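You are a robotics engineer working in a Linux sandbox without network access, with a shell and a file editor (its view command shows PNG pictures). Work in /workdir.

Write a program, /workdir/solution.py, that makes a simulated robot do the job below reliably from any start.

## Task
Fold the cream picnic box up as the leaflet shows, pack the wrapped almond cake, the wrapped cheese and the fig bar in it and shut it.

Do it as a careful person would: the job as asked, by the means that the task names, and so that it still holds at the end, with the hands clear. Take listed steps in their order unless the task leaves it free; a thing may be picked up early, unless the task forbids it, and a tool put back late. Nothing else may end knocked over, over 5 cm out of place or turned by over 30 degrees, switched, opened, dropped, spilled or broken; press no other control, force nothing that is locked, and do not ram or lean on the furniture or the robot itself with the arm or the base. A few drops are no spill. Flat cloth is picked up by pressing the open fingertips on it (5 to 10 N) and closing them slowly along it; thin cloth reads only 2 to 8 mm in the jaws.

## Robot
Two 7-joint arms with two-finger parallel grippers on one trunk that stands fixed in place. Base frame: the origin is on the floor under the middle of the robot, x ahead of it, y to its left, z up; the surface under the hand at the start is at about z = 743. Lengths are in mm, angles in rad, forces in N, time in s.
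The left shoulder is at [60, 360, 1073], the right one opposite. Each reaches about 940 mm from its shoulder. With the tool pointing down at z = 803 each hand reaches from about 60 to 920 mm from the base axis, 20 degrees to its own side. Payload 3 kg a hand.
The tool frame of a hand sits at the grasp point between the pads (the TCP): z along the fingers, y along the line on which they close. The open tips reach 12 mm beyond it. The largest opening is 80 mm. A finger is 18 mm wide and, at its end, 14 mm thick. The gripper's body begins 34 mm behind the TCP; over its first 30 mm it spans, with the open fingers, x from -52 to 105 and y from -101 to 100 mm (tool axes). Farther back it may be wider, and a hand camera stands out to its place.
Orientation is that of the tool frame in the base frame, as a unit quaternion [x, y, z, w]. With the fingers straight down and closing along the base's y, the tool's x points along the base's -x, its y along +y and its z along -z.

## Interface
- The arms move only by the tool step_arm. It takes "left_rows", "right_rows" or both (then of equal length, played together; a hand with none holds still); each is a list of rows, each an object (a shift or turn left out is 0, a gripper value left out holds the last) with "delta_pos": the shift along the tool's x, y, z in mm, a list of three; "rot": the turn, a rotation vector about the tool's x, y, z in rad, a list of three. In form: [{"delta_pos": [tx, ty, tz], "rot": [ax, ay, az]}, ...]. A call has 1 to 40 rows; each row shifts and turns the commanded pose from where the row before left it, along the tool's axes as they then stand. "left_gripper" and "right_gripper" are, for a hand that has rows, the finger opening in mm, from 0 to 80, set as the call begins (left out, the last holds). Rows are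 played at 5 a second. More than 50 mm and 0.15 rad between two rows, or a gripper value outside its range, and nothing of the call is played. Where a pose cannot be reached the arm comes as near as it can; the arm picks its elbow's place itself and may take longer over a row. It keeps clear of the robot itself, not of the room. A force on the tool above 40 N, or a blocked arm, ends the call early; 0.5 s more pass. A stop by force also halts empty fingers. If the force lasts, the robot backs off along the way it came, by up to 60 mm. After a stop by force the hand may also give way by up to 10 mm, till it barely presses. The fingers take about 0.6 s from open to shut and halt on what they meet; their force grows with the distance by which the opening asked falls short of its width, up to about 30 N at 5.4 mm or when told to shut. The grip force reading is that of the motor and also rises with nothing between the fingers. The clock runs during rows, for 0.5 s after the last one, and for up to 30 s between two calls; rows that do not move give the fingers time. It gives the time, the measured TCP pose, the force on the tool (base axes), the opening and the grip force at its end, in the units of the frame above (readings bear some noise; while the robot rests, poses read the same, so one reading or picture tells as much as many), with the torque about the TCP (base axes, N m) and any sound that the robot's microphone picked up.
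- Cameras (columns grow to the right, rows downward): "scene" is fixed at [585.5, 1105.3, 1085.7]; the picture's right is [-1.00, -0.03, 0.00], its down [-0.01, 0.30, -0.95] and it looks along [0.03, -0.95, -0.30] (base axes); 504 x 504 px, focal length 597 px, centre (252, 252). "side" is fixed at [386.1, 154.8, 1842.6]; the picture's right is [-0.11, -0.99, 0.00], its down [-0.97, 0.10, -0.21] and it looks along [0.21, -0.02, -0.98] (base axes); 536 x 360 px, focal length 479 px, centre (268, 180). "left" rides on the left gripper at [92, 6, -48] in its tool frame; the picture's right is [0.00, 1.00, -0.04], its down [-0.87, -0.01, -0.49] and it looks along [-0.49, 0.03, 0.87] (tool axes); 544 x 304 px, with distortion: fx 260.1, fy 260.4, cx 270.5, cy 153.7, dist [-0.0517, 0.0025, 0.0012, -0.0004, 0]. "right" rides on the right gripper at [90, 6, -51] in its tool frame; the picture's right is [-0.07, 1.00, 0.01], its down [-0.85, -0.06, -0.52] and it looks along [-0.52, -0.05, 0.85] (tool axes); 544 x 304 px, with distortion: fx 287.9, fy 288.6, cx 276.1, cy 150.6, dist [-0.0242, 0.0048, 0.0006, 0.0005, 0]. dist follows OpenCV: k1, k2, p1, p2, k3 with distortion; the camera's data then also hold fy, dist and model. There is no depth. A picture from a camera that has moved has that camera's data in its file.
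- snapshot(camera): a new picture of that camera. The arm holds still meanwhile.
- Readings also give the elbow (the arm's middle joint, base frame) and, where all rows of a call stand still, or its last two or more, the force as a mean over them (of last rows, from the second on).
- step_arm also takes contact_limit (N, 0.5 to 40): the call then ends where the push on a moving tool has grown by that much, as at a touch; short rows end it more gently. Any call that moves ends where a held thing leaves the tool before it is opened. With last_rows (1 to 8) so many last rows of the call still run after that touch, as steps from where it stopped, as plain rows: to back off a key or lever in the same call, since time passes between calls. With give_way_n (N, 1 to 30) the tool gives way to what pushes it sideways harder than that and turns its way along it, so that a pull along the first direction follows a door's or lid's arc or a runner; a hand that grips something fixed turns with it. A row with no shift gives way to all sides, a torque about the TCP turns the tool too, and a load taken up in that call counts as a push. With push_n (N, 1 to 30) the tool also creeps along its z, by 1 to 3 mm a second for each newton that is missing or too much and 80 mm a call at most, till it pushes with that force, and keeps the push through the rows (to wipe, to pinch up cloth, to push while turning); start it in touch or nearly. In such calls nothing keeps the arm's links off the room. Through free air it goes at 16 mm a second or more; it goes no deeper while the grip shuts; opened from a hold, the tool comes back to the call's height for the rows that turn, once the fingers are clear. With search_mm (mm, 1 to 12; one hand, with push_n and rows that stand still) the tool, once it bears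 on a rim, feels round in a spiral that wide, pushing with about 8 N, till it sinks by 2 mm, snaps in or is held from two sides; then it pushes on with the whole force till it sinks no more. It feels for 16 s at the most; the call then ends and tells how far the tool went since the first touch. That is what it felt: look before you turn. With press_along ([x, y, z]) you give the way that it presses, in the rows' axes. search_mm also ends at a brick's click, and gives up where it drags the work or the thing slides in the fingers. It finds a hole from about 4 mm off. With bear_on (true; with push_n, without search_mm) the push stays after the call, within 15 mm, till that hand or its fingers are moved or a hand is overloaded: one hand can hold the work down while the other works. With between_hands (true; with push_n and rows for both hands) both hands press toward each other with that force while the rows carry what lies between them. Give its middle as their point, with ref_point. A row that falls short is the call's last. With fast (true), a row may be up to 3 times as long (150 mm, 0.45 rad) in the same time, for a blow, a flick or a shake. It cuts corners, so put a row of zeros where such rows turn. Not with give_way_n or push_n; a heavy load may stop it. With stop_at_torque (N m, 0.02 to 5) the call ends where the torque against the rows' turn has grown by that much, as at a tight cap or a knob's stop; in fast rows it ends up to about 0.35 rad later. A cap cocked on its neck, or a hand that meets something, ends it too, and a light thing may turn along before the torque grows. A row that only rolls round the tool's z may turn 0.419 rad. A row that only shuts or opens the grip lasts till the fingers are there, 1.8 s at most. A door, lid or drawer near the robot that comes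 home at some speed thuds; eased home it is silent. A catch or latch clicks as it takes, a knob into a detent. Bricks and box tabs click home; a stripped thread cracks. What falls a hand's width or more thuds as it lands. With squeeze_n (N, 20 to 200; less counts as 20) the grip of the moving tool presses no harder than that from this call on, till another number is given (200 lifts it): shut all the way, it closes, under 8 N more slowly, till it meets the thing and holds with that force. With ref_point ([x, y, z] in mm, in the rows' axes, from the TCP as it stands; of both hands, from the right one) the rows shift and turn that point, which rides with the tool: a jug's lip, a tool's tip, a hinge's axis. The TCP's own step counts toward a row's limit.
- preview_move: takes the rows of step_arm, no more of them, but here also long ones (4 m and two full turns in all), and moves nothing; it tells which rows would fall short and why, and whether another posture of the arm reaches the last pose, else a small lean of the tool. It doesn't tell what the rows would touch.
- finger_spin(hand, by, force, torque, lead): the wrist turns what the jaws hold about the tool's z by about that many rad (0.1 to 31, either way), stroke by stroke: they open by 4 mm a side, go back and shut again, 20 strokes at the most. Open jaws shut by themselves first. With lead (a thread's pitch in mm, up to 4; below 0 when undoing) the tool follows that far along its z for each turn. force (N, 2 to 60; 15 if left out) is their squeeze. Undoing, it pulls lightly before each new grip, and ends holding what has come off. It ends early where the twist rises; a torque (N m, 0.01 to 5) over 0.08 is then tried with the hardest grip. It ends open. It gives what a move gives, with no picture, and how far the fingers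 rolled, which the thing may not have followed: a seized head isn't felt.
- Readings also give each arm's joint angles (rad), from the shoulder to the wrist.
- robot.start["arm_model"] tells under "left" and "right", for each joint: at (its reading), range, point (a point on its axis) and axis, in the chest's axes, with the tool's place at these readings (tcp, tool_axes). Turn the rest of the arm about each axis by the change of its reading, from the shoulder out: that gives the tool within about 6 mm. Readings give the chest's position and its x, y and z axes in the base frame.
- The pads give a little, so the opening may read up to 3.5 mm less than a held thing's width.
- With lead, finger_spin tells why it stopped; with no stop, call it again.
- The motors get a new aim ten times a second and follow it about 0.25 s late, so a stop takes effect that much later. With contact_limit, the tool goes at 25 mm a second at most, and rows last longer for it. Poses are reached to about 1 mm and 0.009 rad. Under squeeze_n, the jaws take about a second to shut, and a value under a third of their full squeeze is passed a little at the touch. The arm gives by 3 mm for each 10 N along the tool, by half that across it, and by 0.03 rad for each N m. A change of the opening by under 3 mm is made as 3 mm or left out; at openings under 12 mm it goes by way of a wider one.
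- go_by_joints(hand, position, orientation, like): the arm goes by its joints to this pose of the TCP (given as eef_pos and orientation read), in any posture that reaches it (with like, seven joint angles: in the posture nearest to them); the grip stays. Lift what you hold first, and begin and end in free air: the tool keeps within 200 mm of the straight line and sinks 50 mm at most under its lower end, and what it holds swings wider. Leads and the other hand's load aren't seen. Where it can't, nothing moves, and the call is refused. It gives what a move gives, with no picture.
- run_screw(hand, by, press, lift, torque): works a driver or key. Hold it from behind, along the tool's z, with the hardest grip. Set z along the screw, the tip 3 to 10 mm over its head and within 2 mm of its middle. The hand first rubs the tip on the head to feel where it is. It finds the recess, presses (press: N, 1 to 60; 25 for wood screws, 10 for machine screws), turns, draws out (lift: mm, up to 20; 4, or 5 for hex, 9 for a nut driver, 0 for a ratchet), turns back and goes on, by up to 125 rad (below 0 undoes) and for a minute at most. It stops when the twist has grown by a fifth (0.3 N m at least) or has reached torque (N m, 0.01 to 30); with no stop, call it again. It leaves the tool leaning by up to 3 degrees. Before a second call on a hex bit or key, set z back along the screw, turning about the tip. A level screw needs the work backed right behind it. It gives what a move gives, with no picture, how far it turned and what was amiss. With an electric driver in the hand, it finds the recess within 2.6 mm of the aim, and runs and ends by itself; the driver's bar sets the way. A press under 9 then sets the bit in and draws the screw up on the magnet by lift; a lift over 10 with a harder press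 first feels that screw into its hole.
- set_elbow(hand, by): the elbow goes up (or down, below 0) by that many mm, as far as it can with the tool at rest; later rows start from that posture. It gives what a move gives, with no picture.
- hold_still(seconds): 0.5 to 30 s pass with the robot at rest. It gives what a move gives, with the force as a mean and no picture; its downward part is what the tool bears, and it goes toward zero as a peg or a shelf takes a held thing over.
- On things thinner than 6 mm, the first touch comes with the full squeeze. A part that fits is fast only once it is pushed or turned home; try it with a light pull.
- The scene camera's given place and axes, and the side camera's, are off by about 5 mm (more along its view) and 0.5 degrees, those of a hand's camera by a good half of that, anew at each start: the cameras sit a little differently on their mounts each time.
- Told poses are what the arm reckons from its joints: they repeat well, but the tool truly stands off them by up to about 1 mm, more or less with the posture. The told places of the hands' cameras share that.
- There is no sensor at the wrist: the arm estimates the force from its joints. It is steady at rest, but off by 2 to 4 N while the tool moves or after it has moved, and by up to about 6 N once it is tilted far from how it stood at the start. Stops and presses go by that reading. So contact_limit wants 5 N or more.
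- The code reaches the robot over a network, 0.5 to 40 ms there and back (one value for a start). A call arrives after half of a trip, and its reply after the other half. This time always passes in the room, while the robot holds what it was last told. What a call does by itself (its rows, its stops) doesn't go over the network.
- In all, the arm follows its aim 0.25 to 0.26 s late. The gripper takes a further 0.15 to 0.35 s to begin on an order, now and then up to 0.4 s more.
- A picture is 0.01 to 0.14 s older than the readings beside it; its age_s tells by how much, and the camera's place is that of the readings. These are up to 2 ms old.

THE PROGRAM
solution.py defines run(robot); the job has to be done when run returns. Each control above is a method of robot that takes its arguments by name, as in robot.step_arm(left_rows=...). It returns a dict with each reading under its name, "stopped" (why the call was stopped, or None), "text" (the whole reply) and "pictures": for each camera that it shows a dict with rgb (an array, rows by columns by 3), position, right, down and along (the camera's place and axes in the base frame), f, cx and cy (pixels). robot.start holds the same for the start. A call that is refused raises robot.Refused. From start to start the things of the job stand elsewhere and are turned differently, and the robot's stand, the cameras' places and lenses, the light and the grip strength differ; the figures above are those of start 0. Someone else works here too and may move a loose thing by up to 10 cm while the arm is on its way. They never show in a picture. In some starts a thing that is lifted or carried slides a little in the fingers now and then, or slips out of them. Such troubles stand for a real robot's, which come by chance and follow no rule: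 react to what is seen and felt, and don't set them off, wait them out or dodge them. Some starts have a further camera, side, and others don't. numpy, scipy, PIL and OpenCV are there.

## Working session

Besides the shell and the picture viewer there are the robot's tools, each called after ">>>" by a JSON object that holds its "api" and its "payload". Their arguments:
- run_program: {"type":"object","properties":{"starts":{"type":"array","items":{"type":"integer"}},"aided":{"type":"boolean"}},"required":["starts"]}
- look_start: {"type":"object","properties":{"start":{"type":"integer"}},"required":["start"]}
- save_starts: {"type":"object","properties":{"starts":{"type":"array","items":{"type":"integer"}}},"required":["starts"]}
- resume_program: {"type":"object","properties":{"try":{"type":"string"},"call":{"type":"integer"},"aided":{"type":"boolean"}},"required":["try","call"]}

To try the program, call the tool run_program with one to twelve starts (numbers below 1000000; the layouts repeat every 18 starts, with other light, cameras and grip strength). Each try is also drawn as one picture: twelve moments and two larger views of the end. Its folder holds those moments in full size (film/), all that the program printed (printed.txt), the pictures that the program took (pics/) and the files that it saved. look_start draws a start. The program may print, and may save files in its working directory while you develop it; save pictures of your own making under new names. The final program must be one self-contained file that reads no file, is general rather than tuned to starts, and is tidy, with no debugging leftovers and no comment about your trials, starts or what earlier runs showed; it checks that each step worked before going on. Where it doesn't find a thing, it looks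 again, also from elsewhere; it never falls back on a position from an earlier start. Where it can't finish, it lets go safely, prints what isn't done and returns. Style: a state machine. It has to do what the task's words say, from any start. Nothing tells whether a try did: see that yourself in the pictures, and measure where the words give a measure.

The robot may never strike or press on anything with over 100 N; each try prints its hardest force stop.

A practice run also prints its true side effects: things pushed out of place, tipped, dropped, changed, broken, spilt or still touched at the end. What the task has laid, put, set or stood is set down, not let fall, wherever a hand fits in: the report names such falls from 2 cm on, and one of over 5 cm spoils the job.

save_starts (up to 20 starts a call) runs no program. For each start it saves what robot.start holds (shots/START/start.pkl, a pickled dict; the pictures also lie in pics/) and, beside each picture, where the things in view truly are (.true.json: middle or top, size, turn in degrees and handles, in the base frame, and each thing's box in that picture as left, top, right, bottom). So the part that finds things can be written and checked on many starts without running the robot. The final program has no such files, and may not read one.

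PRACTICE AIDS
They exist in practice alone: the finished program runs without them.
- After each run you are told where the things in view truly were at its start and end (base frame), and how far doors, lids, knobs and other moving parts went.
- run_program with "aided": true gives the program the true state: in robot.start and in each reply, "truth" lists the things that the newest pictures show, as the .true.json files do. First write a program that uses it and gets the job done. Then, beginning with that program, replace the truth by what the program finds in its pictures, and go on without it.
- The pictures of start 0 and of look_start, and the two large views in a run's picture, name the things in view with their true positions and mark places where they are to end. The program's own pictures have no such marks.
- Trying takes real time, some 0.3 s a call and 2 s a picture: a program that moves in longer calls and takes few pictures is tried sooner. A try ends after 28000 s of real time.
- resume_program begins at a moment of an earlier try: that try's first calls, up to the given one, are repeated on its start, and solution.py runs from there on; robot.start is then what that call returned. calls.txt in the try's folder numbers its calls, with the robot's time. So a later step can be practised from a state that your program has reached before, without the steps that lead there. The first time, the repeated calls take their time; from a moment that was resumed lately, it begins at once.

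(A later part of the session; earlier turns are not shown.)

```bash
cd /workdir && python3 mk.py final && cp -r src src_075 && awk 'length>120{print FILENAME": "FNR": "length}' solution.py; python3 -m pyflakes solution.py 2>&1 | head; cat src/a_head.py src/b_vision.py src/c_food.py
```

```text
1467 lines
solution.py: 284: 121
solution.py: 714: 121
solution.py: 926: 122
solution.py: 942: 123
solution.py: 1123: 125
solution.py: 1126: 121
python3.13: No module named pyflakes
"""Fold the cream picnic box, pack the three foods into it and shut it.

Lengths are in mm, angles in degrees, forces in N. The box frame has its origin on the table under the
middle of the floor panel, y toward the lid and z up. The job is the state machine in class Job.
"""
import re
from collections import Counter, namedtuple
from contextlib import suppress

import cv2
import numpy as np
from scipy.ndimage import gaussian_filter1d, map_coordinates
from scipy.optimize import least_squares
from scipy.spatial.transform import Rotation

LEFT, RIGHT, SCENE = "left", "right", "scene"
HANDS = (LEFT, RIGHT)
X, Y, Z = UPRIGHT = np.eye(3)
DOWN = np.diag([-1.0, 1.0, -1.0])
TIP = (0, 0, 12)        # the middle of the fingertips, in tool axes
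FINGER_HALF = 8.6       # half a fingertip's width
SHOULDER = {LEFT: np.array([60.0, 360.0]), RIGHT: np.array([60.0, -360.0])}
NOMINAL_TABLE = 743.0
DIMENSIONS = ("length", "width", "height")


class Setback(Exception):
    """A move was stopped, or a check found that a step has not worked."""


def require(condition, complaint):
    if not condition:
        raise Setback(complaint)


# ---------------------------------------------------------------- geometry

def sind(angle):
    return np.sin(np.radians(angle))


def cosd(angle):
    return np.cos(np.radians(angle))


def rot(axis, angle):
    return cv2.Rodrigues(np.asarray(axis, float) * np.radians(angle))[0]


def rotvec(turn):
    return Rotation.from_matrix(turn).as_rotvec()


def wrap(angle, middle=0.0, period=360.0):
    return (angle - middle + period / 2) % period + middle - period / 2


def sweep(first, last, step):
    """Even steps from first to last, none longer than step."""
    return np.linspace(first, last, int(np.ceil(abs(last - first) / step)) + 1)


class Frame:
    """An origin, a turn about the vertical, and a pitch about the frame's own x."""

    def __init__(self, origin, yaw, pitch=0.0):
        self.origin, self.yaw, self.pitch = np.array(origin, float), float(yaw), float(pitch)
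        self.axes = rot(Z, yaw) @ rot(X, pitch)

    def world(self, points):
        return self.origin + np.asarray(points, float) @ self.axes.T

    def local(self, points):
        return (np.asarray(points, float) - self.origin) @ self.axes

    def pose(self, point, turn=UPRIGHT, tool_point=TIP):
        """The TCP pose that puts tool_point at point, with the downward hand turned by turn."""
        axes = self.axes @ turn @ DOWN
        return self.world(point) - axes @ np.asarray(tool_point, float), axes

    def at(self, point):
        """This frame with its origin moved to one of its points."""
        return Frame(self.world(point), self.yaw, self.pitch)

    def swung(self, pivot, yaw=0, pitch=0):
        """This frame, turned about one of its points."""
        return Frame(self.world(pivot), self.yaw + yaw, self.pitch + pitch).at(np.negative(pivot))

    def toward(self, place, share=1.0):
        """This frame, moved by that share of the way to place = (x, y, yaw)."""
        goal = np.array([place[0], place[1], self.origin[2]])
        return Frame(self.origin + share * (goal - self.origin), self.yaw + share * (place[2] - self.yaw))

    def near(self, place):
        return np.linalg.norm(self.origin[:2] - place[:2]) < 25 and abs(self.yaw - place[2]) < 6


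# ---------------------------------------------------------------- the box

CARD = 3.0                                  # thickness; the creases lie half way up
SIDE_X, SIDE_DEPTH, EAR_Y = 96.5, 51.5, 98.0
WING_X, WING_DEPTH = 91.5, 43.7
FRONT_Y, TOP_Y, INNER_Y = -101.6, -152.5, -159.3
BACK_Y, LID_Y, FLAP_Y = 101.5, 152.4, 345.5
RIM_Y = -98.2                               # the middle of the doubled front wall


def cut_pattern():
    """The flat blank: {panel: (parent, point on its crease, direction away from the crease, outline)}."""
    def strip(half0, y0, half1, y1):
        return [(-half0, y0), (half0, y0), (half1, y1), (-half1, y1)]

    panels = {
        "floor": (None, None, None, strip(SIDE_X, FRONT_Y, SIDE_X, BACK_Y)),
        "front": ("floor", (0, FRONT_Y), -Y, strip(99, FRONT_Y, 99, TOP_Y)),
        "top": ("front", (0, TOP_Y), -Y, strip(95, TOP_Y, 95, INNER_Y)),
        "inner": ("top", (0, INNER_Y), -Y, strip(95, INNER_Y, 91.5, -210)),
        "back": ("floor", (0, BACK_Y), Y, strip(97, BACK_Y, 97, LID_Y)),
        "lid": ("back", (0, LID_Y), Y, strip(WING_X, LID_Y, WING_X, FLAP_Y)),
        "flap": ("lid", (0, FLAP_Y), Y, strip(88, FLAP_Y, 76, 388)),
    }
    wing = [(157, 0), (158, 9), (163, 18), (173, 28), (187, 37), (203, 45), (320, 45), (337, 0)]
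    for side, s in (("near", -1), ("far", 1)):
        x0, x1 = s * SIDE_X, s * (SIDE_X + SIDE_DEPTH)
        panels[side + " side"] = ("floor", (x0, 0), s * X, [(x0, -EAR_Y), (x1, -EAR_Y), (x1, EAR_Y), (x0, EAR_Y)])
        panels[side + " wing"] = ("lid", (s * WING_X, 0), s * X, [(s * (WING_X + r), y) for y, r in wing])
        for end, e, tip in (("front", -1, 160), ("back", 1, 155)):
            ear = [(100, EAR_Y), (146, EAR_Y), (146, tip - 20), (136, tip), (100, tip)]
            panels[f"{side} {end} ear"] = (side + " side", (0, e * EAR_Y), e * Y, [(s * x, e * y) for x, y in ear])
    return panels


PANELS = cut_pattern()


def folded(panel, points, folds):
    """Where points of a panel of the flat blank lie in the box frame, for these crease angles."""
    points = np.asarray(points, float)
    while PANELS[panel][0]:
        parent, crease, outward, _ = PANELS[panel]
        if folds.get(panel):
            pivot = np.array([*crease, CARD / 2])
            points = pivot + (points - pivot) @ rot((outward[1], -outward[0], 0), folds[panel]).T
        panel = parent
    return points


def carried_by(panel):
    """A panel and all those that hang on it."""
    return [panel] + [name for child, (parent, *_) in PANELS.items() if parent == panel for name in carried_by(child)]


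def stretched(_, points, sizes):
    """Points of a food of the usual size, moved for one that is so many percent longer, wider and higher."""
    return np.asarray(points, float) * [1 + sizes.get(name, 0) / 100 for name in DIMENSIONS]


def along_outline(outline, spacing):
    """Points along a polygon, and the direction of the edge at each."""
    points, directions = [], []
    corners = np.asarray(outline, float)
    for a, b in zip(corners, np.roll(corners, -1, 0)):
        length = np.linalg.norm(b - a)
        count = max(1, int(length / spacing))
        points += [a + (b - a) * (i + 0.5) / count for i in range(count)]
        directions += [(b - a) / length] * count
    return np.array(points), np.array(directions)


def at_height(points, z):
    points = np.asarray(points, float)
    return np.column_stack([points, np.broadcast_to(z, len(points))])


# ---------------------------------------------------------------- vision

# A thing made of flat slabs. place moves a slab's points for given values (crease angles, or sizes), which may be off
# by doubt. Against its background the thing has more of the colour strong and less of the colour weak, but for the
# places where it is lettered.
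Model = namedtuple("Model", "outlines thickness place doubt strong weak lettered", defaults=[False])
RED, GREEN, BLUE = np.eye(3, dtype=np.float32)
BOX = Model({name: panel[3] for name, panel in PANELS.items()}, CARD, folded, 15, RED, BLUE)


def lookup(image, pixels):
    """The image's values at these pixels; NaN outside the picture."""
    pixels = np.nan_to_num(pixels, nan=-9.0)
    return map_coordinates(image, [pixels[..., 1], pixels[..., 0]], order=1, cval=np.nan)


def unit_normals(steps):
    normals = np.stack([steps[..., 1], -steps[..., 0]], -1)
    return normals / (np.linalg.norm(normals, axis=-1, keepdims=True) + 1e-9)


class View:
    """A picture with its camera. mounts holds each camera's shift and turn against its told place."""

    def __init__(self, camera, picture, mounts):
        self.camera, self.mounts = camera, mounts
        self.rgb = np.asarray(picture["rgb"], np.float32)
        self.position = np.array(picture["position"], float)
        self.axes = np.array([picture["right"], picture["down"], picture["along"]], float).T
        self.focal = np.array([picture["f"], picture.get("fy") or picture["f"]], float)
        self.centre = np.array([picture["cx"], picture["cy"]], float) - 0.5
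        self.distortion = picture["dist"] if picture.get("dist") is not None else np.zeros(5)
        smooth = cv2.GaussianBlur(self.rgb, (0, 0), 1.0) + 10
        self.warmth = np.log(smooth[..., 0] / smooth[..., 2])      # the card is warmer than the table
        self.slopes = np.gradient(np.log(smooth.sum(2)))[::-1]

    def placement(self):
        mount = self.mounts[self.camera]
        return self.position + self.axes @ mount[:3], self.axes @ rot(mount[3:], 1)

    def project(self, points):
        position, axes = self.placement()
        seen = (points - position) @ axes
        depth = np.where(seen[..., 2] > 5, seen[..., 2], np.nan)
        x, y = seen[..., 0] / depth, seen[..., 1] / depth
        k1, k2, p1, p2, k3 = self.distortion
        r2 = np.minimum(x * x + y * y, 2.5)
        gain = 1 + r2 * (k1 + r2 * (k2 + r2 * k3))
        bent = [x * gain + 2 * p1 * x * y + p2 * (r2 + 2 * x * x), y * gain + p1 * (r2 + 2 * y * y) + 2 * p2 * x * y]
        return self.centre + self.focal * np.stack(bent, -1)

    def cover(self, model, frame, values):
        """The part of the picture that a model covers."""
        mask = np.zeros(self.rgb.shape[:2], np.uint8)
        for slab, outline in model.outlines.items():
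            corners = np.vstack([at_height(outline, 0), at_height(outline, model.thickness)])
            pixels = self.project(frame.world(model.place(slab, corners, values)))
            pixels = pixels[np.isfinite(pixels).all(1)]
            if len(pixels) > 2:
                hull = cv2.convexHull(np.round(np.clip(pixels, -3000, 3000) * 8).astype(np.int32))
                cv2.fillConvexPoly(mask, hull, 1, shift=3)
        return mask.astype(np.float32)


class Silhouette:
    """The points on a model's edges that a view shows against the background, but for those of the ignored slabs."""

    def __init__(self, view, model, frame, values, ignored=(), spacing=7):
        def pixels(slab, points, z):
            return view.project(frame.world(model.place(slab, at_height(points, z), values)))

        mask = view.cover(model, frame, values)
        self.view, self.model, self.points, self.directions = view, model, {}, {}
        for name, outline in model.outlines.items():
            points, directions = along_outline(outline, spacing)
            lower, upper = pixels(name, points, 0), pixels(name, points, model.thickness)
            normals = unit_normals(pixels(name, points + directions, 0) - lower)
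            kept, ways = [], []
            for sign in (1, -1):
                on_top = np.sum((upper - lower) * normals, 1) * sign > 0
                edge = np.where(on_top[:, None], upper, lower)
                inside, near, far = (lookup(mask, edge + sign * d * normals) for d in (-3, 2, 6))
                free = (inside > 0.9) & (near < 0.1) & (far < 0.1) & (name not in ignored)
                kept.append(at_height(points, model.thickness * on_top)[free])
                ways.append(at_height(sign * directions, 0)[free])
            self.points[name], self.directions[name] = np.vstack(kept), np.vstack(ways)
        self.normals = unit_normals(self.pixels(frame, values, 1) - self.pixels(frame, values))
        self.found = None

    def local(self, values, ahead=0):
        return np.vstack([self.model.place(name, points + ahead * self.directions[name], values)
                          for name, points in self.points.items()])

    def pixels(self, frame, values, ahead=0):
        return self.view.project(frame.world(self.local(values, ahead)))

    def search(self, frame, values, reach):
        """Look for the edge within reach pixels of each point, in a colour mix in which shadows do not show."""
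        start = self.pixels(frame, values)
        offsets = np.arange(-reach - 3, reach + 3.1, 0.5)
        lines = start[:, None] + offsets[:, None] * self.normals[:, None]
        beside = unit_normals(self.normals)[:, None]
        strong, weak = (sum(lookup(image, lines + d * beside) for d in (-1.2, 0, 1.2)) + 15
                        for image in (self.view.rgb @ self.model.strong, self.view.rgb @ self.model.weak))
        ratio = np.min(gaussian_filter1d(strong, 3, axis=1) / gaussian_filter1d(weak, 3, axis=1), 1, keepdims=True)
        colour = (strong - ratio * weak) / np.max(strong, 1, keepdims=True)
        if self.model.lettered:
            colour = np.maximum.accumulate(colour[:, ::-1], 1)[:, ::-1]
        where, steepness = steepest_fall(colour, offsets)
        self.found = start + np.where((steepness > 0.025) & (abs(where) <= reach), where, np.nan)[:, None] * self.normals

    def misses(self, frame, values):
        return np.sum((self.found - self.pixels(frame, values)) * self.normals, 1)


def steepest_fall(profiles, offsets):
    """For each profile: the offset at which it falls most steeply, and that slope."""
    step = offsets[1] - offsets[0]
    slope = np.nan_to_num(-gaussian_filter1d(profiles, 2, axis=1, order=1, mode="nearest") / step)
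    peak = np.argmax(slope[:, 1:-1], 1) + 1
    before, top, after = (slope[np.arange(len(slope)), peak + i] for i in (-1, 0, 1))
    return offsets[peak] + step * np.clip((after - before) / (2 * (2 * top - before - after) + 1e-9), -1, 1), top


def scan_for_box(view, frame, folds, shift, turn):
    """The frame, within that shift and turn of the given one, in which the box's outline fits a view best."""
    outline = Silhouette(view, BOX, frame, folds, spacing=14)
    points, ahead = outline.local(folds), outline.local(folds, 1)
    steps = sweep(-shift, shift, 12)
    origins = frame.origin + np.array([(x, y, 0) for x in steps for y in steps])
    best = (-np.inf, frame)
    for yaw in frame.yaw + sweep(-turn, turn, 4):
        turned = Frame(frame.origin, yaw)
        normals = unit_normals(view.project(turned.world(ahead)) - view.project(turned.world(points)))
        pixels = view.project(origins[:, None] + points @ turned.axes.T)
        contrast = lookup(view.warmth, pixels - 4 * normals) - lookup(view.warmth, pixels + 4 * normals)
        scores = np.clip(np.nan_to_num(contrast), -0.2, 0.2).sum(1)
        if scores.max() > best[0]:
            best = (scores.max(), Frame(origins[scores.argmax()], yaw))
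    return best[1]


class Sighting:
    """A model's frame and its loose values, fitted to its outline in some views.

    The frame's height may be off by height_doubt. With calibrate, the cameras' mounts are fitted as well."""

    def __init__(self, views, model, frame, values, loose=(), ignored=(), height_doubt=0.01, calibrate=False,
                 reaches=(12, 6, 3)):
        self.frame, self.values = frame, dict(values)
        mounts = views[0].mounts
        cameras = sorted({view.camera for view in views}) if calibrate else []
        doubts = [300, 300, height_doubt, 90] + [model.doubt] * len(loose)
        for camera in cameras:
            doubts += [5, 5, 8, 0.5, 0.5, 0.5] if camera == SCENE else [3, 3, 4, 0.3, 0.3, 0.3]
        doubts = np.array(doubts, float)
        state = np.concatenate([np.zeros(4 + len(loose))] + [mounts[camera] for camera in cameras])

        def residuals(guess):
            self.frame = Frame(frame.origin + guess[:3], frame.yaw + guess[3], frame.pitch)
            self.values.update({name: values.get(name, 0) + change for name, change in zip(loose, guess[4:])})
            mounts.update(zip(cameras, guess[4 + len(loose):].reshape(-1, 6)))
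            misses = np.nan_to_num(np.concatenate([o.misses(self.frame, self.values) for o in self.outlines]))
            return np.concatenate([0.7 * misses / (1 + (misses / slack) ** 2) ** 0.4, guess / doubts])

        for reach in reaches:
            slack = reach / 3
            self.outlines = [Silhouette(view, model, self.frame, self.values, ignored) for view in views]
            for outline in self.outlines:
                outline.search(self.frame, self.values, reach)
            state = least_squares(residuals, state, method="lm", x_scale=np.minimum(doubts, 3), ftol=1e-4).x
            residuals(state)

    def agreement(self):
        """The share of the outline that lies where the fit puts it."""
        hits = np.concatenate([abs(o.misses(self.frame, self.values)) < 1.6 for o in self.outlines])
        return hits.sum() / max(len(hits), 8)


def likeliest(views, frame, folds, panel, guesses):
    """The guess at some crease angles with which a panel's edges lie best on lines in the pictures, and the box
    covers most that is card."""
    _, crease, outward, _ = PANELS[panel]
    edges = {}
    for name in carried_by(panel):
        points, directions = along_outline(PANELS[name][3], 4)
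        moving = (points - crease) @ outward[:2] > 6
        edges[name] = np.array([at_height(p[moving], CARD / 2) for p in (points, points + directions)])
    likenesses = []
    for view in views:
        mask = view.cover(BOX, frame, folds)
        require(0 < mask.mean() < 1, "the box is out of sight")
        card, table = (np.median(view.warmth[part]) for part in (mask > 0, cv2.dilate(mask, np.ones((41, 41))) > mask))
        likenesses.append(np.clip((view.warmth - table) / max(card - table, 0.05), 0.2, 0.8) - 0.5)

    def score(guess):
        trial, total = {**folds, **guess}, 0
        here, ahead = frame.world(np.hstack([folded(name, points, trial) for name, points in edges.items()]))
        for view, likeness in zip(views, likenesses):
            pixels = view.project(here)
            normals = unit_normals(view.project(ahead) - pixels)
            across = pixels + np.multiply.outer(sweep(-3, 3, 1), normals)
            slope = sum(lookup(view.slopes[i], across) * normals[:, i] for i in (0, 1))
            total += np.minimum(abs(np.nan_to_num(slope)), 0.1).sum()
            total += 0.013 * np.sum(view.cover(BOX, frame, trial) * likeness)
        return total

    return max(guesses, key=score)

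# ---------------------------------------------------------------- the foods

FIG_BAR, CAKE, CHEESE = "fig bar", "almond cake", "cheese"
USUAL_SIZE = {FIG_BAR: (101, 32.5, 17), CAKE: (86, 50.5, 20.5), CHEESE: (68, 42, 18)}
LEAST_GRIP = {FIG_BAR: 0.5, CAKE: 0.9, CHEESE: 1.0}
BOARD = 10                                  # the serving board's thickness
GRIP_HEIGHT = 7                             # of the fingertips over a food's underside


def card_cast(views, frame):
    """The colour cast of the camera that took these views of the flat blank."""
    pixels = np.vstack([view.rgb[view.cover(BOX, frame, {}) > 0] for view in views])
    colour = np.median(pixels, 0) / (1, 0.92, 0.78)
    return colour / colour.mean()


def wrapper_likeness(name, view, casts):
    """From 0 to 1: how much each pixel's colour is that of the food's purple, orange or yellow wrapper."""
    red, green, blue = np.moveaxis(cv2.blur(view.rgb, (3, 3)) / casts[view.camera] + 6, -1, 0)
    if name == FIG_BAR:
        return np.interp(np.log(np.minimum(red, blue) / green), (0.04, 0.16), (0, 1))
    hue = (green - blue) / np.maximum(red - blue, 1)
    band = (0.15, 0.3, 0.57, 0.66) if name == CAKE else (0.58, 0.68, 1.1, 1.3)
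    return np.interp(np.log(red / blue), (0.45, 0.8), (0, 1)) * np.interp(hue, band, (0, 1, 1, 0))


def spot_food(name, views, casts, table):
    """The frame of the patch that looks most like the food when seen from above, and a score up to 1."""
    cell, (length, width, height) = 4, USUAL_SIZE[name]
    ground = np.stack(np.broadcast_arrays(*np.ogrid[200:1000:cell, -620:620:cell], table + BOARD + height / 2), -1)
    layers = np.array([lookup(wrapper_likeness(name, view, casts), view.project(ground)) for view in views])
    likeness = np.nansum(layers, 0) / np.maximum(np.isfinite(layers).sum(0), 1)
    offsets = np.stack(np.broadcast_arrays(*np.ogrid[-84:85:cell, -84:85:cell], 0), -1)
    best = (-1, None)
    for yaw in range(0, 180, 10):
        beyond = np.max(abs(offsets @ rot(Z, yaw))[..., :2] - (length / 2, width / 2), -1)
        patch, ring = beyond < 0, (beyond > 10) & (beyond < 24)
        scores = cv2.filter2D(likeness, -1, patch / patch.sum() - 2 * ring / ring.sum())
        if scores.max() > best[0]:
            best = (scores.max(), Frame(ground.reshape(-1, 3)[scores.argmax()] - Z * height / 2, yaw))
    return best[::-1]


class Food:
    """A wrapped food: its frame (on its underside) and size as some views show them, and where to grip it."""
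    COLOURS = {FIG_BAR: ((RED + BLUE) / 2, GREEN), CAKE: (RED, GREEN), CHEESE: (GREEN, BLUE)}

    def __init__(self, name, views, casts, table):
        length, width, height = USUAL_SIZE[name]
        outline = np.array([(-1, -1), (1, -1), (1, 1), (-1, 1)]) * (length / 2, width / 2)
        self.model = Model({name: outline}, height, stretched, 5, *self.COLOURS[name], lettered=True)
        self.name, self.casts, self.views, self.offset = name, casts, [], 0
        frame, score = spot_food(name, views, casts, table)
        self.frame = Frame(frame.origin, wrap(frame.yaw, 35, 180))
        self.found = score > 0.2 and self.refit(*views) > 0.4

    def refit(self, *views):
        """Take further views into account; gives their agreement."""
        self.views += views
        sighting = Sighting(self.views, self.model, self.frame, {}, DIMENSIONS, height_doubt=8, reaches=(16, 10, 6, 4))
        self.frame, self.stretch = sighting.frame, sighting.values
        self.length, self.width, _ = stretched(self.name, USUAL_SIZE[self.name], self.stretch)
        return sighting.agreement()

    def likeness(self, view, frame):
        """Up to 1: how much more of the wrapper's colour a view has inside the outline in this frame than round it."""
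        inside = view.cover(self.model, frame, self.stretch)
        ring = cv2.dilate(inside, np.ones((41, 41))) - cv2.dilate(inside, np.ones((9, 9)))
        weights = inside / (inside.sum() + 1) - ring / (ring.sum() + 1)
        return np.sum(wrapper_likeness(self.name, view, self.casts) * weights)

    def half_size(self):
        """Half the length and width, on the large side: an edge that a neighbour hides makes a food look small."""
        return np.maximum((self.length + 2, self.width + 2), USUAL_SIZE[self.name][:2]) / 2

    def loose_gap(self):
        return 2 * self.half_size()[1] + 9

    def distance(self, points):
        return np.max(abs(self.frame.local(points)[:, :2]) - self.half_size(), 1).min()

    def choose_grip(self, neighbours):
        """Shift the grip along the food if its neighbours are in the way; gives the room left round the fingertips."""
        def room(offset):
            across = [side * (self.half_size()[1] + y) for y in (5, 20) for side in (1, -1)]
            tips = [(offset + x, y, 0) for x in (-9, 0, 9) for y in across]
            return min([5] + [other.distance(self.frame.world(tips)) for other in neighbours])

        self.offset = max((0, 5, -5, 10, -10), key=room)
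        return room(self.offset)

    def grip(self, height, frame=None):
        """The pose with the fingers across the food, the tips that high over its underside."""
        return (frame or self.frame).pose((self.offset, 0, height))

    def held(self, pose):
        """The food's frame in a hand at this pose."""
        position, axes = pose
        origin = position + axes @ (self.offset, 0, TIP[2] + GRIP_HEIGHT)
        return Frame(origin, np.degrees(np.arctan2(axes[1, 0], axes[0, 0])))
```

>>> {"api": "run_program", "payload": {"starts": [7002,7003,7004,7005,7006,7010]}}

```text
start 7002: the program ran to its end; ended at 842 s after 533 calls; force stops 0; side effects: none; picture: runs/075_start7002/film.png
truly, at the start (base frame, mm): cream picnic box middle [586.0, 234.0, 744.0], turned 11.0 degrees; wrapped almond cake middle [550.0, -223.0, 764.0], turned -33.0 degrees; cream picnic box inside top [586.0, 235.0, 746.0], turned 11.0 degrees; wrapped cheese middle [589.0, -130.0, 763.0], turned -19.0 degrees; fig bar middle [636.0, -75.0, 762.0], turned -31.0 degrees; cream picnic box back wall middle [562.0, 359.0, 744.0], turned to -0.0 degrees (shut 90.0, open 0.0); cream picnic box left side middle [466.0, 210.0, 744.0], turned to 0.0 degrees (shut 90.0, open 0.0); cream picnic box left back ear middle [442.0, 335.0, 744.0], turned to 0.0 degrees (shut 90.0, open 0.0); cream picnic box right side middle [706.0, 257.0, 744.0], turned to 0.0 degrees (shut 90.0, open 0.0); cream picnic box right back ear middle [682.0, 381.0, 744.0], turned to 0.0 degrees (shut 90.0, open 0.0); cream picnic box front wall middle [611.0, 109.0, 744.0], turned to -0.0 degrees (shut 90.0, open 0.0); cream picnic box lid middle [539.0, 478.0, 744.0], turned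 to 0.0 degrees (shut 90.0, open 0.0); cream picnic box left front ear middle [491.0, 85.0, 744.0], turned to -0.0 degrees (shut 90.0, open 0.0); cream picnic box wall top middle [616.0, 80.0, 744.0], turned to -0.0 degrees (shut 90.0, open 0.0); picnic serving board middle [594.0, -148.0, 748.0], turned 143.0 degrees; cream picnic box left lid wing middle [428.0, 460.0, 744.0], turned to 0.0 degrees (shut 90.0, open 0.0)
truly, at the end (base frame, mm): cream picnic box middle [577.0, 151.0, 744.0], turned 33.0 degrees; wrapped almond cake middle [532.0, 159.0, 756.0], turned 122.0 degrees; cream picnic box inside top [577.0, 152.0, 746.0], turned 33.0 degrees; wrapped cheese middle [592.0, 198.0, 755.0], turned 123.0 degrees; fig bar middle [622.0, 124.0, 754.0], turned 32.0 degrees; cream picnic box wall top middle [630.0, 68.0, 796.0], turned to 79.7 degrees (shut 90.0, open 0.0); cream picnic box front wall middle [632.0, 65.0, 770.0], turned to 89.5 degrees (shut 90.0, open 0.0); cream picnic box inner wall middle [628.0, 71.0, 772.0], turned to 99.4 degrees (shut 90.0, open 0.0); cream picnic box lid flap middle [626.0, 75.0, 772.0], turned to 86.6 degrees (shut 90.0, open 0.0); cream picnic box back wall middle [522.0, 237.0, 770.0], turned to 87.6 degrees (shut 90.0, open 0.0); cream picnic box left front ear middle [574.0, 32.0, 770.0], turned to 89.6 degrees (shut 90.0, open 0.0); cream picnic box right front ear middle [687.0, 104.0, 770.0], turned to 89.6 degrees (shut 90.0, open 0.0); cream picnic box left back ear middle [467.0, 197.0, 770.0], turned to 89.7 degrees (shut 90.0, open 0.0); cream picnic box lid middle [574.0, 157.0, 794.0], turned to 93.2 degrees (shut 90.0, open 0.0); picnic serving board middle [594.0, -148.0, 748.0], turned 143.0 degrees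; cream picnic box left lid wing middle [498.0, 105.0, 774.0], turned to 90.1 degrees (shut 90.0, open 0.0)
truly, parts that move: cream picnic box back wall turns from 90 (shut) to 0 (open) degrees: -0 at the start, -1 to 90.5 on the way, 87.6 at the end; cream picnic box left side turns from 90 (shut) to 0 (open) degrees: 0 at the start, 0 to 134.1 on the way, 89.4 at the end; cream picnic box left back ear turns from 90 (shut) to 0 (open) degrees: 0 at the start, 0 to 157.1 on the way, 89.7 at the end; cream picnic box right side turns from 90 (shut) to 0 (open) degrees: 0 at the start, 0 to 134.2 on the way, 89.4 at the end; cream picnic box right back ear turns from 90 (shut) to 0 (open) degrees: 0 at the start, 0 to 161.7 on the way, 89.6 at the end; cream picnic box front wall turns from 90 (shut) to 0 (open) degrees: -0 at the start, -0 to 90.5 on the way, 89.5 at the end; cream picnic box lid turns from 90 (shut) to 0 (open) degrees: 0 at the start, -5.4 to 93.2 on the way, 93.2 at the end; cream picnic box left front ear turns from 90 (shut) to 0 (open) degrees: -0 at the start, -0.3 to 130.2 on the way, 89.6 at the end

start 7003: the program ran to its end; ended at 848 s after 549 calls; force stops 0; side effects: none; picture: runs/075_start7003/film.png
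truly, at the start (base frame, mm): cream picnic box middle [617.0, 280.0, 751.0], turned 8.0 degrees; wrapped almond cake middle [674.0, -123.0, 771.0], turned 47.0 degrees; cream picnic box inside top [617.0, 282.0, 752.0], turned 8.0 degrees; wrapped cheese middle [594.0, -99.0, 770.0], turned -101.0 degrees; fig bar middle [744.0, -165.0, 770.0], turned -103.0 degrees; picnic serving board middle [667.0, -130.0, 755.0], turned 74.0 degrees; cream picnic box left side middle [496.0, 264.0, 751.0], turned to 0.0 degrees (shut 90.0, open 0.0); cream picnic box back wall middle [600.0, 406.0, 751.0], turned to -0.0 degrees (shut 90.0, open 0.0); cream picnic box right side middle [738.0, 296.0, 751.0], turned to 0.0 degrees (shut 90.0, open 0.0); cream picnic box front wall middle [634.0, 154.0, 751.0], turned to -0.0 degrees (shut 90.0, open 0.0); cream picnic box wall top middle [638.0, 125.0, 751.0], turned to -0.0 degrees (shut 90.0, open 0.0); cream picnic box left back ear middle [479.0, 389.0, 751.0], turned to 0.0 degrees (shut 90.0, open 0.0); cream picnic box right back ear middle [721.0, 422.0, 751.0], turned to 0.0 degrees (shut 90.0, open 0.0); cream picnic box left front ear middle [513.0, 137.0, 751.0], turned to -0.0 degrees (shut 90.0, open 0.0); cream picnic box right front ear middle [755.0, 170.0, 751.0], turned to -0.0 degrees (shut 90.0, open 0.0); cream picnic box inner wall middle [641.0, 97.0, 751.0], turned to 0.0 degrees (shut 90.0, open 0.0)
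truly, at the end (base frame, mm): cream picnic box middle [575.0, 147.0, 751.0], turned 33.0 degrees; wrapped almond cake middle [529.0, 156.0, 763.0], turned 123.0 degrees; cream picnic box inside top [575.0, 149.0, 752.0], turned 33.0 degrees; wrapped cheese middle [591.0, 193.0, 762.0], turned -57.0 degrees; fig bar middle [619.0, 119.0, 762.0], turned -147.0 degrees; cream picnic box wall top middle [629.0, 64.0, 803.0], turned to 79.3 degrees (shut 90.0, open 0.0); cream picnic box back wall middle [520.0, 233.0, 777.0], turned to 87.6 degrees (shut 90.0, open 0.0); cream picnic box right back ear middle [580.0, 267.0, 777.0], turned to 89.5 degrees (shut 90.0, open 0.0); cream picnic box front wall middle [631.0, 61.0, 777.0], turned to 89.5 degrees (shut 90.0, open 0.0); cream picnic box inner wall middle [627.0, 67.0, 778.0], turned to 99.8 degrees (shut 90.0, open 0.0); cream picnic box lid flap middle [624.0, 71.0, 779.0], turned to 86.8 degrees (shut 90.0, open 0.0); cream picnic box left front ear middle [572.0, 28.0, 777.0], turned to 89.6 degrees (shut 90.0, open 0.0); cream picnic box left back ear middle [465.0, 193.0, 777.0], turned to 89.7 degrees (shut 90.0, open 0.0); cream picnic box right front ear middle [685.0, 101.0, 777.0], turned to 89.6 degrees (shut 90.0, open 0.0); cream picnic box lid middle [572.0, 153.0, 801.0], turned to 92.9 degrees (shut 90.0, open 0.0); picnic serving board middle [667.0, -130.0, 755.0], turned 74.0 degrees
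truly, parts that move: cream picnic box left side turns from 90 (shut) to 0 (open) degrees: 0 at the start, 0 to 132.5 on the way, 89.3 at the end; cream picnic box back wall turns from 90 (shut) to 0 (open) degrees: -0 at the start, -1.4 to 90.6 on the way, 87.6 at the end; cream picnic box right side turns from 90 (shut) to 0 (open) degrees: 0 at the start, 0 to 134.5 on the way, 89.3 at the end; cream picnic box front wall turns from 90 (shut) to 0 (open) degrees: -0 at the start, -0 to 90.6 on the way, 89.5 at the end; cream picnic box wall top turns from 90 (shut) to 0 (open) degrees: -0 at the start, -0 to 97.6 on the way, 79.3 at the end; cream picnic box left back ear turns from 90 (shut) to 0 (open) degrees: 0 at the start, 0 to 161.8 on the way, 89.7 at the end; cream picnic box right back ear turns from 90 (shut) to 0 (open) degrees: 0 at the start, -0.4 to 161.9 on the way, 89.5 at the end; cream picnic box left front ear turns from 90 (shut) to 0 (open) degrees: -0 at the start, -0.2 to 126.1 on the way, 89.6 at the end

start 7004: the program ran to its end; ended at 865 s after 551 calls; force stops 0; side effects: none; picture: runs/075_start7004/film.png
truly, at the start (base frame, mm): cream picnic box middle [593.0, 171.0, 748.0], turned 9.0 degrees; wrapped almond cake middle [553.0, -179.0, 767.0], turned 14.0 degrees; cream picnic box inside top [592.0, 172.0, 749.0], turned 9.0 degrees; wrapped cheese middle [643.0, -174.0, 767.0], turned -87.0 degrees; fig bar middle [727.0, -145.0, 765.0], turned 78.0 degrees; cream picnic box back wall middle [572.0, 296.0, 748.0], turned to -0.0 degrees (shut 90.0, open 0.0); picnic serving board middle [638.0, -172.0, 752.0], turned 95.0 degrees; cream picnic box right back ear middle [693.0, 315.0,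 748.0], turned to 0.0 degrees (shut 90.0, open 0.0); cream picnic box right side middle [713.0, 190.0, 748.0], turned to 0.0 degrees (shut 90.0, open 0.0); cream picnic box left back ear middle [452.0, 276.0, 748.0], turned to 0.0 degrees (shut 90.0, open 0.0); cream picnic box left side middle [472.0, 151.0, 748.0], turned to 0.0 degrees (shut 90.0, open 0.0); cream picnic box lid middle [553.0, 417.0, 748.0], turned to 0.0 degrees (shut 90.0, open 0.0); cream picnic box right lid wing middle [663.0, 438.0, 748.0], turned to 0.0 degrees (shut 90.0, open 0.0); cream picnic box front wall middle [613.0, 45.0, 748.0], turned to -0.0 degrees (shut 90.0, open 0.0); cream picnic box left front ear middle [493.0, 25.0, 748.0], turned to -0.0 degrees (shut 90.0, open 0.0); cream picnic box inner wall middle [622.0, -11.0, 748.0], turned to 0.0 degrees (shut 90.0, open 0.0)
truly, at the end (base frame, mm): cream picnic box middle [576.0, 146.0, 748.0], turned 32.0 degrees; wrapped almond cake middle [531.0, 153.0, 759.0], turned 123.0 degrees; cream picnic box inside top [575.0, 148.0, 749.0], turned 32.0 degrees; wrapped cheese middle [592.0, 191.0, 759.0], turned -57.0 degrees; fig bar middle [621.0, 117.0, 757.0], turned 33.0 degrees; cream picnic box wall top middle [629.0, 63.0, 799.0], turned to 78.9 degrees (shut 90.0, open 0.0); cream picnic box back wall middle [521.0, 233.0, 773.0], turned to 87.6 degrees (shut 90.0, open 0.0); cream picnic box front wall middle [631.0, 60.0, 773.0], turned to 89.6 degrees (shut 90.0, open 0.0); cream picnic box inner wall middle [627.0, 66.0, 775.0], turned to 100.1 degrees (shut 90.0, open 0.0); cream picnic box lid flap middle [625.0, 70.0, 776.0], turned to 86.9 degrees (shut 90.0, open 0.0); cream picnic box left front ear middle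 [572.0, 27.0, 774.0], turned to 89.6 degrees (shut 90.0, open 0.0); cream picnic box left back ear middle [466.0, 192.0, 774.0], turned to 89.7 degrees (shut 90.0, open 0.0); cream picnic box right front ear middle [686.0, 99.0, 774.0], turned to 89.6 degrees (shut 90.0, open 0.0); cream picnic box lid middle [572.0, 152.0, 798.0], turned to 92.9 degrees (shut 90.0, open 0.0); picnic serving board middle [638.0, -172.0, 752.0], turned 95.0 degrees; cream picnic box right lid wing middle [651.0, 198.0, 778.0], turned to 91.3 degrees (shut 90.0, open 0.0)
truly, parts that move: cream picnic box back wall turns from 90 (shut) to 0 (open) degrees: -0 at the start, -1 to 90.5 on the way, 87.6 at the end; cream picnic box right back ear turns from 90 (shut) to 0 (open) degrees: 0 at the start, -0.9 to 162.9 on the way, 89.7 at the end; cream picnic box right side turns from 90 (shut) to 0 (open) degrees: 0 at the start, 0 to 134.9 on the way, 89.3 at the end; cream picnic box left back ear turns from 90 (shut) to 0 (open) degrees: 0 at the start, 0 to 156.8 on the way, 89.7 at the end; cream picnic box left side turns from 90 (shut) to 0 (open) degrees: 0 at the start, 0 to 133.1 on the way, 89.3 at the end; cream picnic box lid turns from 90 (shut) to 0 (open) degrees: 0 at the start, -5.7 to 92.9 on the way, 92.9 at the end; cream picnic box right lid wing turns from 90 (shut) to 0 (open) degrees: 0 at the start, 0 to 158.9 on the way, 91.3 at the end; cream picnic box front wall turns from 90 (shut) to 0 (open) degrees: -0 at the start, -0 to 90.6 on the way, 89.6 at the end

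start 7005: the program ran to its end; ended at 874 s after 551 calls; force stops 0; side effects: none; picture: runs/075_start7005/film.png
truly, at the start (base frame, mm): cream picnic box middle [482.0, 212.0, 741.0], turned 6.0 degrees; wrapped almond cake middle [440.0, -116.0, 760.0], turned -125.0 degrees; cream picnic box inside top [482.0, 214.0, 742.0], turned 6.0 degrees; wrapped cheese middle [520.0, -169.0, 758.0], turned -46.0 degrees; fig bar middle [561.0, -233.0, 757.0], turned -134.0 degrees; cream picnic box right back ear middle [591.0, 351.0, 741.0], turned to 0.0 degrees (shut 90.0, open 0.0); picnic box leaflet middle [819.0, 354.0, 872.0], turned -70.0 degrees; cream picnic box right side middle [603.0, 225.0, 741.0], turned to 0.0 degrees (shut 90.0, open 0.0); cream picnic box back wall middle [469.0, 339.0, 741.0], turned to -0.0 degrees (shut 90.0, open 0.0); cream picnic box right lid wing middle [568.0, 475.0, 741.0], turned to 0.0 degrees (shut 90.0, open 0.0); cream picnic box lid middle [457.0, 460.0, 741.0], turned to 0.0 degrees (shut 90.0, open 0.0); picnic serving board middle [510.0, -172.0, 744.0], turned 50.0 degrees; cream picnic box left back ear middle [348.0, 326.0, 741.0], turned to 0.0 degrees (shut 90.0, open 0.0); cream picnic box right front ear middle [616.0, 98.0, 741.0], turned to -0.0 degrees (shut 90.0, open 0.0); cream picnic box left lid wing middle [345.0, 453.0, 741.0], turned to 0.0 degrees (shut 90.0, open 0.0); cream picnic box left side middle [360.0, 200.0, 741.0], turned to 0.0 degrees (shut 90.0, open 0.0)
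truly, at the end (base frame, mm): cream picnic box middle [578.0, 145.0, 741.0], turned 32.0 degrees; wrapped almond cake middle [534.0, 152.0, 753.0], turned -58.0 degrees; cream picnic box inside top [577.0, 147.0, 742.0], turned 32.0 degrees; wrapped cheese middle [596.0, 190.0, 751.0], turned 122.0 degrees; fig bar middle [622.0, 113.0, 750.0], turned -147.0 degrees; cream picnic box wall top middle [631.0, 62.0, 792.0], turned to 78.8 degrees (shut 90.0, open 0.0); cream picnic box back wall middle [523.0, 232.0, 766.0], turned to 87.6 degrees (shut 90.0, open 0.0); cream picnic box front wall middle [633.0, 59.0, 766.0], turned to 89.6 degrees (shut 90.0, open 0.0); cream picnic box inner wall middle [629.0, 65.0, 768.0], turned to 100.3 degrees (shut 90.0, open 0.0); cream picnic box left back ear middle [468.0, 192.0, 766.0], turned to 89.7 degrees (shut 90.0, open 0.0); cream picnic box lid flap middle [626.0, 69.0, 768.0], turned to 86.7 degrees (shut 90.0, open 0.0); cream picnic box right back ear middle [583.0, 265.0, 766.0], turned to 89.7 degrees (shut 90.0, open 0.0); cream picnic box right front ear middle [688.0, 98.0, 766.0], turned to 89.6 degrees (shut 90.0, open 0.0); cream picnic box left front ear middle [574.0, 26.0, 766.0], turned to 89.6 degrees (shut 90.0, open 0.0); cream picnic box lid middle [574.0, 151.0, 790.0], turned to 93.1 degrees (shut 90.0, open 0.0); cream picnic box left lid wing middle [498.0, 99.0, 770.0], turned to 88.7 degrees (shut 90.0, open 0.0)
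truly, parts that move: cream picnic box right back ear turns from 90 (shut) to 0 (open) degrees: 0 at the start, 0 to 163.5 on the way, 89.7 at the end; cream picnic box right side turns from 90 (shut) to 0 (open) degrees: 0 at the start, 0 to 133.4 on the way, 89.4 at the end; cream picnic box back wall turns from 90 (shut) to 0 (open) degrees: -0 at the start, -1.2 to 90.5 on the way, 87.6 at the end; cream picnic box right lid wing turns from 90 (shut) to 0 (open) degrees: 0 at the start, 0 to 157.6 on the way, 90.6 at the end; cream picnic box lid turns from 90 (shut) to 0 (open) degrees: 0 at the start, -5.6 to 93.1 on the way, 93.1 at the end; cream picnic box left back ear turns from 90 (shut) to 0 (open) degrees: 0 at the start, 0 to 158.6 on the way, 89.7 at the end; cream picnic box right front ear turns from 90 (shut) to 0 (open) degrees: -0 at the start, -0.2 to 128.1 on the way, 89.6 at the end; cream picnic box left lid wing turns from 90 (shut) to 0 (open) degrees: 0 at the start, 0 to 153.1 on the way, 88.7 at the end

start 7006: the program ran to its end; ended at 944 s after 616 calls; force stops 0; side effects: none; picture: runs/075_start7006/film.png
truly, at the start (base frame, mm): cream picnic box middle [516.0, 190.0, 735.0], turned 22.0 degrees; wrapped almond cake middle [623.0, -272.0, 755.0], turned 115.0 degrees; cream picnic box inside top [515.0, 191.0, 737.0], turned 22.0 degrees; wrapped cheese middle [594.0, -185.0, 754.0], turned 20.0 degrees; fig bar middle [540.0, -117.0, 754.0], turned 28.0 degrees; picnic serving board middle [586.0, -198.0, 739.0], turned -153.0 degrees; cream picnic box back wall middle [467.0, 307.0, 735.0], turned to -0.0 degrees (shut 90.0, open 0.0); cream picnic box left side middle [403.0, 143.0,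 735.0], turned to 0.0 degrees (shut 90.0, open 0.0); cream picnic box left back ear middle [355.0, 261.0, 735.0], turned to 0.0 degrees (shut 90.0, open 0.0); cream picnic box right side middle [629.0, 236.0, 735.0], turned to 0.0 degrees (shut 90.0, open 0.0); cream picnic box front wall middle [564.0, 72.0, 735.0], turned to -0.0 degrees (shut 90.0, open 0.0); cream picnic box right back ear middle [580.0, 353.0, 735.0], turned to 0.0 degrees (shut 90.0, open 0.0); cream picnic box left front ear middle [451.0, 25.0, 735.0], turned to -0.0 degrees (shut 90.0, open 0.0); cream picnic box wall top middle [575.0, 45.0, 735.0], turned to -0.0 degrees (shut 90.0, open 0.0); cream picnic box lid middle [421.0, 420.0, 735.0], turned to 0.0 degrees (shut 90.0, open 0.0); cream picnic box right front ear middle [677.0, 118.0, 735.0], turned to -0.0 degrees (shut 90.0, open 0.0)
truly, at the end (base frame, mm): cream picnic box middle [575.0, 145.0, 735.0], turned 33.0 degrees; wrapped almond cake middle [531.0, 153.0, 747.0], turned 123.0 degrees; cream picnic box inside top [574.0, 147.0, 737.0], turned 33.0 degrees; wrapped cheese middle [591.0, 191.0, 746.0], turned 123.0 degrees; fig bar middle [621.0, 116.0, 746.0], turned 33.0 degrees; cream picnic box wall top middle [628.0, 62.0, 787.0], turned to 79.4 degrees (shut 90.0, open 0.0); cream picnic box back wall middle [520.0, 232.0, 761.0], turned to 87.6 degrees (shut 90.0, open 0.0); cream picnic box front wall middle [629.0, 60.0, 761.0], turned to 89.5 degrees (shut 90.0, open 0.0); cream picnic box inner wall middle [626.0, 66.0, 762.0], turned to 99.6 degrees (shut 90.0, open 0.0); cream picnic box lid flap middle [623.0, 69.0, 763.0], turned to 86.6 degrees (shut 90.0, open 0.0); cream picnic box right back ear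 middle [579.0, 265.0, 761.0], turned to 89.7 degrees (shut 90.0, open 0.0); cream picnic box left front ear middle [571.0, 26.0, 761.0], turned to 89.6 degrees (shut 90.0, open 0.0); cream picnic box right front ear middle [685.0, 99.0, 761.0], turned to 89.6 degrees (shut 90.0, open 0.0); cream picnic box left back ear middle [464.0, 192.0, 761.0], turned to 89.7 degrees (shut 90.0, open 0.0); cream picnic box lid middle [571.0, 151.0, 785.0], turned to 93.1 degrees (shut 90.0, open 0.0); cream picnic box right lid wing middle [650.0, 198.0, 765.0], turned to 89.9 degrees (shut 90.0, open 0.0)
truly, parts that move: cream picnic box back wall turns from 90 (shut) to 0 (open) degrees: -0 at the start, -1.1 to 90.6 on the way, 87.6 at the end; cream picnic box left side turns from 90 (shut) to 0 (open) degrees: 0 at the start, 0 to 133.2 on the way, 89.4 at the end; cream picnic box left back ear turns from 90 (shut) to 0 (open) degrees: 0 at the start, 0 to 161.6 on the way, 89.7 at the end; cream picnic box right side turns from 90 (shut) to 0 (open) degrees: 0 at the start, 0 to 133.8 on the way, 89.4 at the end; cream picnic box front wall turns from 90 (shut) to 0 (open) degrees: -0 at the start, -0 to 90.9 on the way, 89.5 at the end; cream picnic box right back ear turns from 90 (shut) to 0 (open) degrees: 0 at the start, 0 to 160.3 on the way, 89.7 at the end; cream picnic box left front ear turns from 90 (shut) to 0 (open) degrees: -0 at the start, -0.2 to 124.5 on the way, 89.6 at the end; cream picnic box wall top turns from 90 (shut) to 0 (open) degrees: -0 at the start, -0 to 97.8 on the way, 79.4 at the end
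The almond cake has not come up.

start 7010: the program ran to its end; ended at 917 s after 591 calls; force stops 0; side effects: none; picture: runs/075_start7010/film.png
truly, at the start (base frame, mm): cream picnic box middle [568.0, 99.0, 734.0], turned 54.0 degrees; wrapped almond cake middle [467.0, -218.0, 755.0], turned 70.0 degrees; cream picnic box inside top [567.0, 100.0, 735.0], turned 54.0 degrees; wrapped cheese middle [536.0, -253.0, 753.0], turned 157.0 degrees; fig bar middle [605.0, -256.0, 752.0], turned 101.0 degrees; cream picnic box right side middle [641.0, 197.0, 734.0], turned to 0.0 degrees (shut 90.0, open 0.0); cream picnic box right front ear middle [743.0, 121.0, 734.0], turned to -0.0 degrees (shut 90.0, open 0.0); cream picnic box right back ear middle [539.0, 272.0, 734.0], turned to 0.0 degrees (shut 90.0, open 0.0); cream picnic box front wall middle [670.0, 23.0, 734.0], turned to -0.0 degrees (shut 90.0, open 0.0); cream picnic box back wall middle [466.0, 175.0, 734.0], turned to -0.0 degrees (shut 90.0, open 0.0); cream picnic box wall top middle [693.0, 6.0, 734.0], turned to -0.0 degrees (shut 90.0, open 0.0); picnic serving board middle [543.0, -235.0, 738.0], turned 91.0 degrees; cream picnic box inner wall middle [716.0, -11.0, 734.0], turned to 0.0 degrees (shut 90.0, open 0.0); cream picnic box left side middle [495.0, 1.0, 734.0], turned to 0.0 degrees (shut 90.0, open 0.0); picnic box leaflet middle [928.0, 159.0, 865.0], turned -94.0 degrees; cream picnic box left front ear middle [598.0, -75.0, 734.0], turned to -0.0 degrees (shut 90.0, open 0.0)
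truly, at the end (base frame, mm): cream picnic box middle [574.0, 147.0, 734.0], turned 33.0 degrees; wrapped almond cake middle [530.0, 156.0, 746.0], turned 123.0 degrees; cream picnic box inside top [573.0, 149.0, 735.0], turned 33.0 degrees; wrapped cheese middle [593.0, 192.0, 744.0], turned -57.0 degrees; fig bar middle [619.0, 118.0, 743.0], turned 33.0 degrees; cream picnic box wall top middle [627.0, 65.0, 786.0], turned to 78.5 degrees (shut 90.0, open 0.0); cream picnic box front wall middle [629.0, 62.0, 759.0], turned to 89.6 degrees (shut 90.0, open 0.0); cream picnic box inner wall middle [625.0, 68.0, 761.0], turned to 100.5 degrees (shut 90.0, open 0.0); cream picnic box lid flap middle [623.0, 72.0, 762.0], turned to 86.7 degrees (shut 90.0, open 0.0); cream picnic box back wall middle [518.0, 234.0, 759.0], turned to 87.6 degrees (shut 90.0, open 0.0); cream picnic box left front ear middle [570.0, 28.0, 760.0], turned to 89.6 degrees (shut 90.0, open 0.0); cream picnic box left back ear middle [463.0, 193.0, 760.0], turned to 89.7 degrees (shut 90.0, open 0.0); cream picnic box lid middle [570.0, 153.0, 784.0], turned to 93.0 degrees (shut 90.0, open 0.0); cream picnic box left lid wing middle [494.0, 101.0, 763.0], turned to 88.3 degrees (shut 90.0, open 0.0); cream picnic box left side middle [492.0, 95.0, 759.0], turned to 89.4 degrees (shut 90.0, open 0.0); cream picnic box right lid wing middle [649.0, 200.0, 763.0], turned to 90.0 degrees (shut 90.0, open 0.0)
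truly, parts that move: cream picnic box right side turns from 90 (shut) to 0 (open) degrees: 0 at the start, 0 to 134.3 on the way, 89.4 at the end; cream picnic box right front ear turns from 90 (shut) to 0 (open) degrees: -0 at the start, -0.4 to 130.8 on the way, 89.6 at the end; cream picnic box right back ear turns from 90 (shut) to 0 (open) degrees: 0 at the start, -0.2 to 161.7 on the way, 89.8 at the end; cream picnic box front wall turns from 90 (shut) to 0 (open) degrees: -0 at the start, -0.6 to 90.7 on the way, 89.6 at the end; cream picnic box back wall turns from 90 (shut) to 0 (open) degrees: -0 at the start, -1.6 to 90.6 on the way, 87.6 at the end; cream picnic box wall top turns from 90 (shut) to 0 (open) degrees: -0 at the start, -0 to 97.7 on the way, 78.5 at the end; cream picnic box inner wall turns from 90 (shut) to 0 (open) degrees: 0 at the start, 0 to 119.4 on the way, 100.5 at the end; cream picnic box left side turns from 90 (shut) to 0 (open) degrees: 0 at the start, 0 to 133.3 on the way, 89.4 at the end
```

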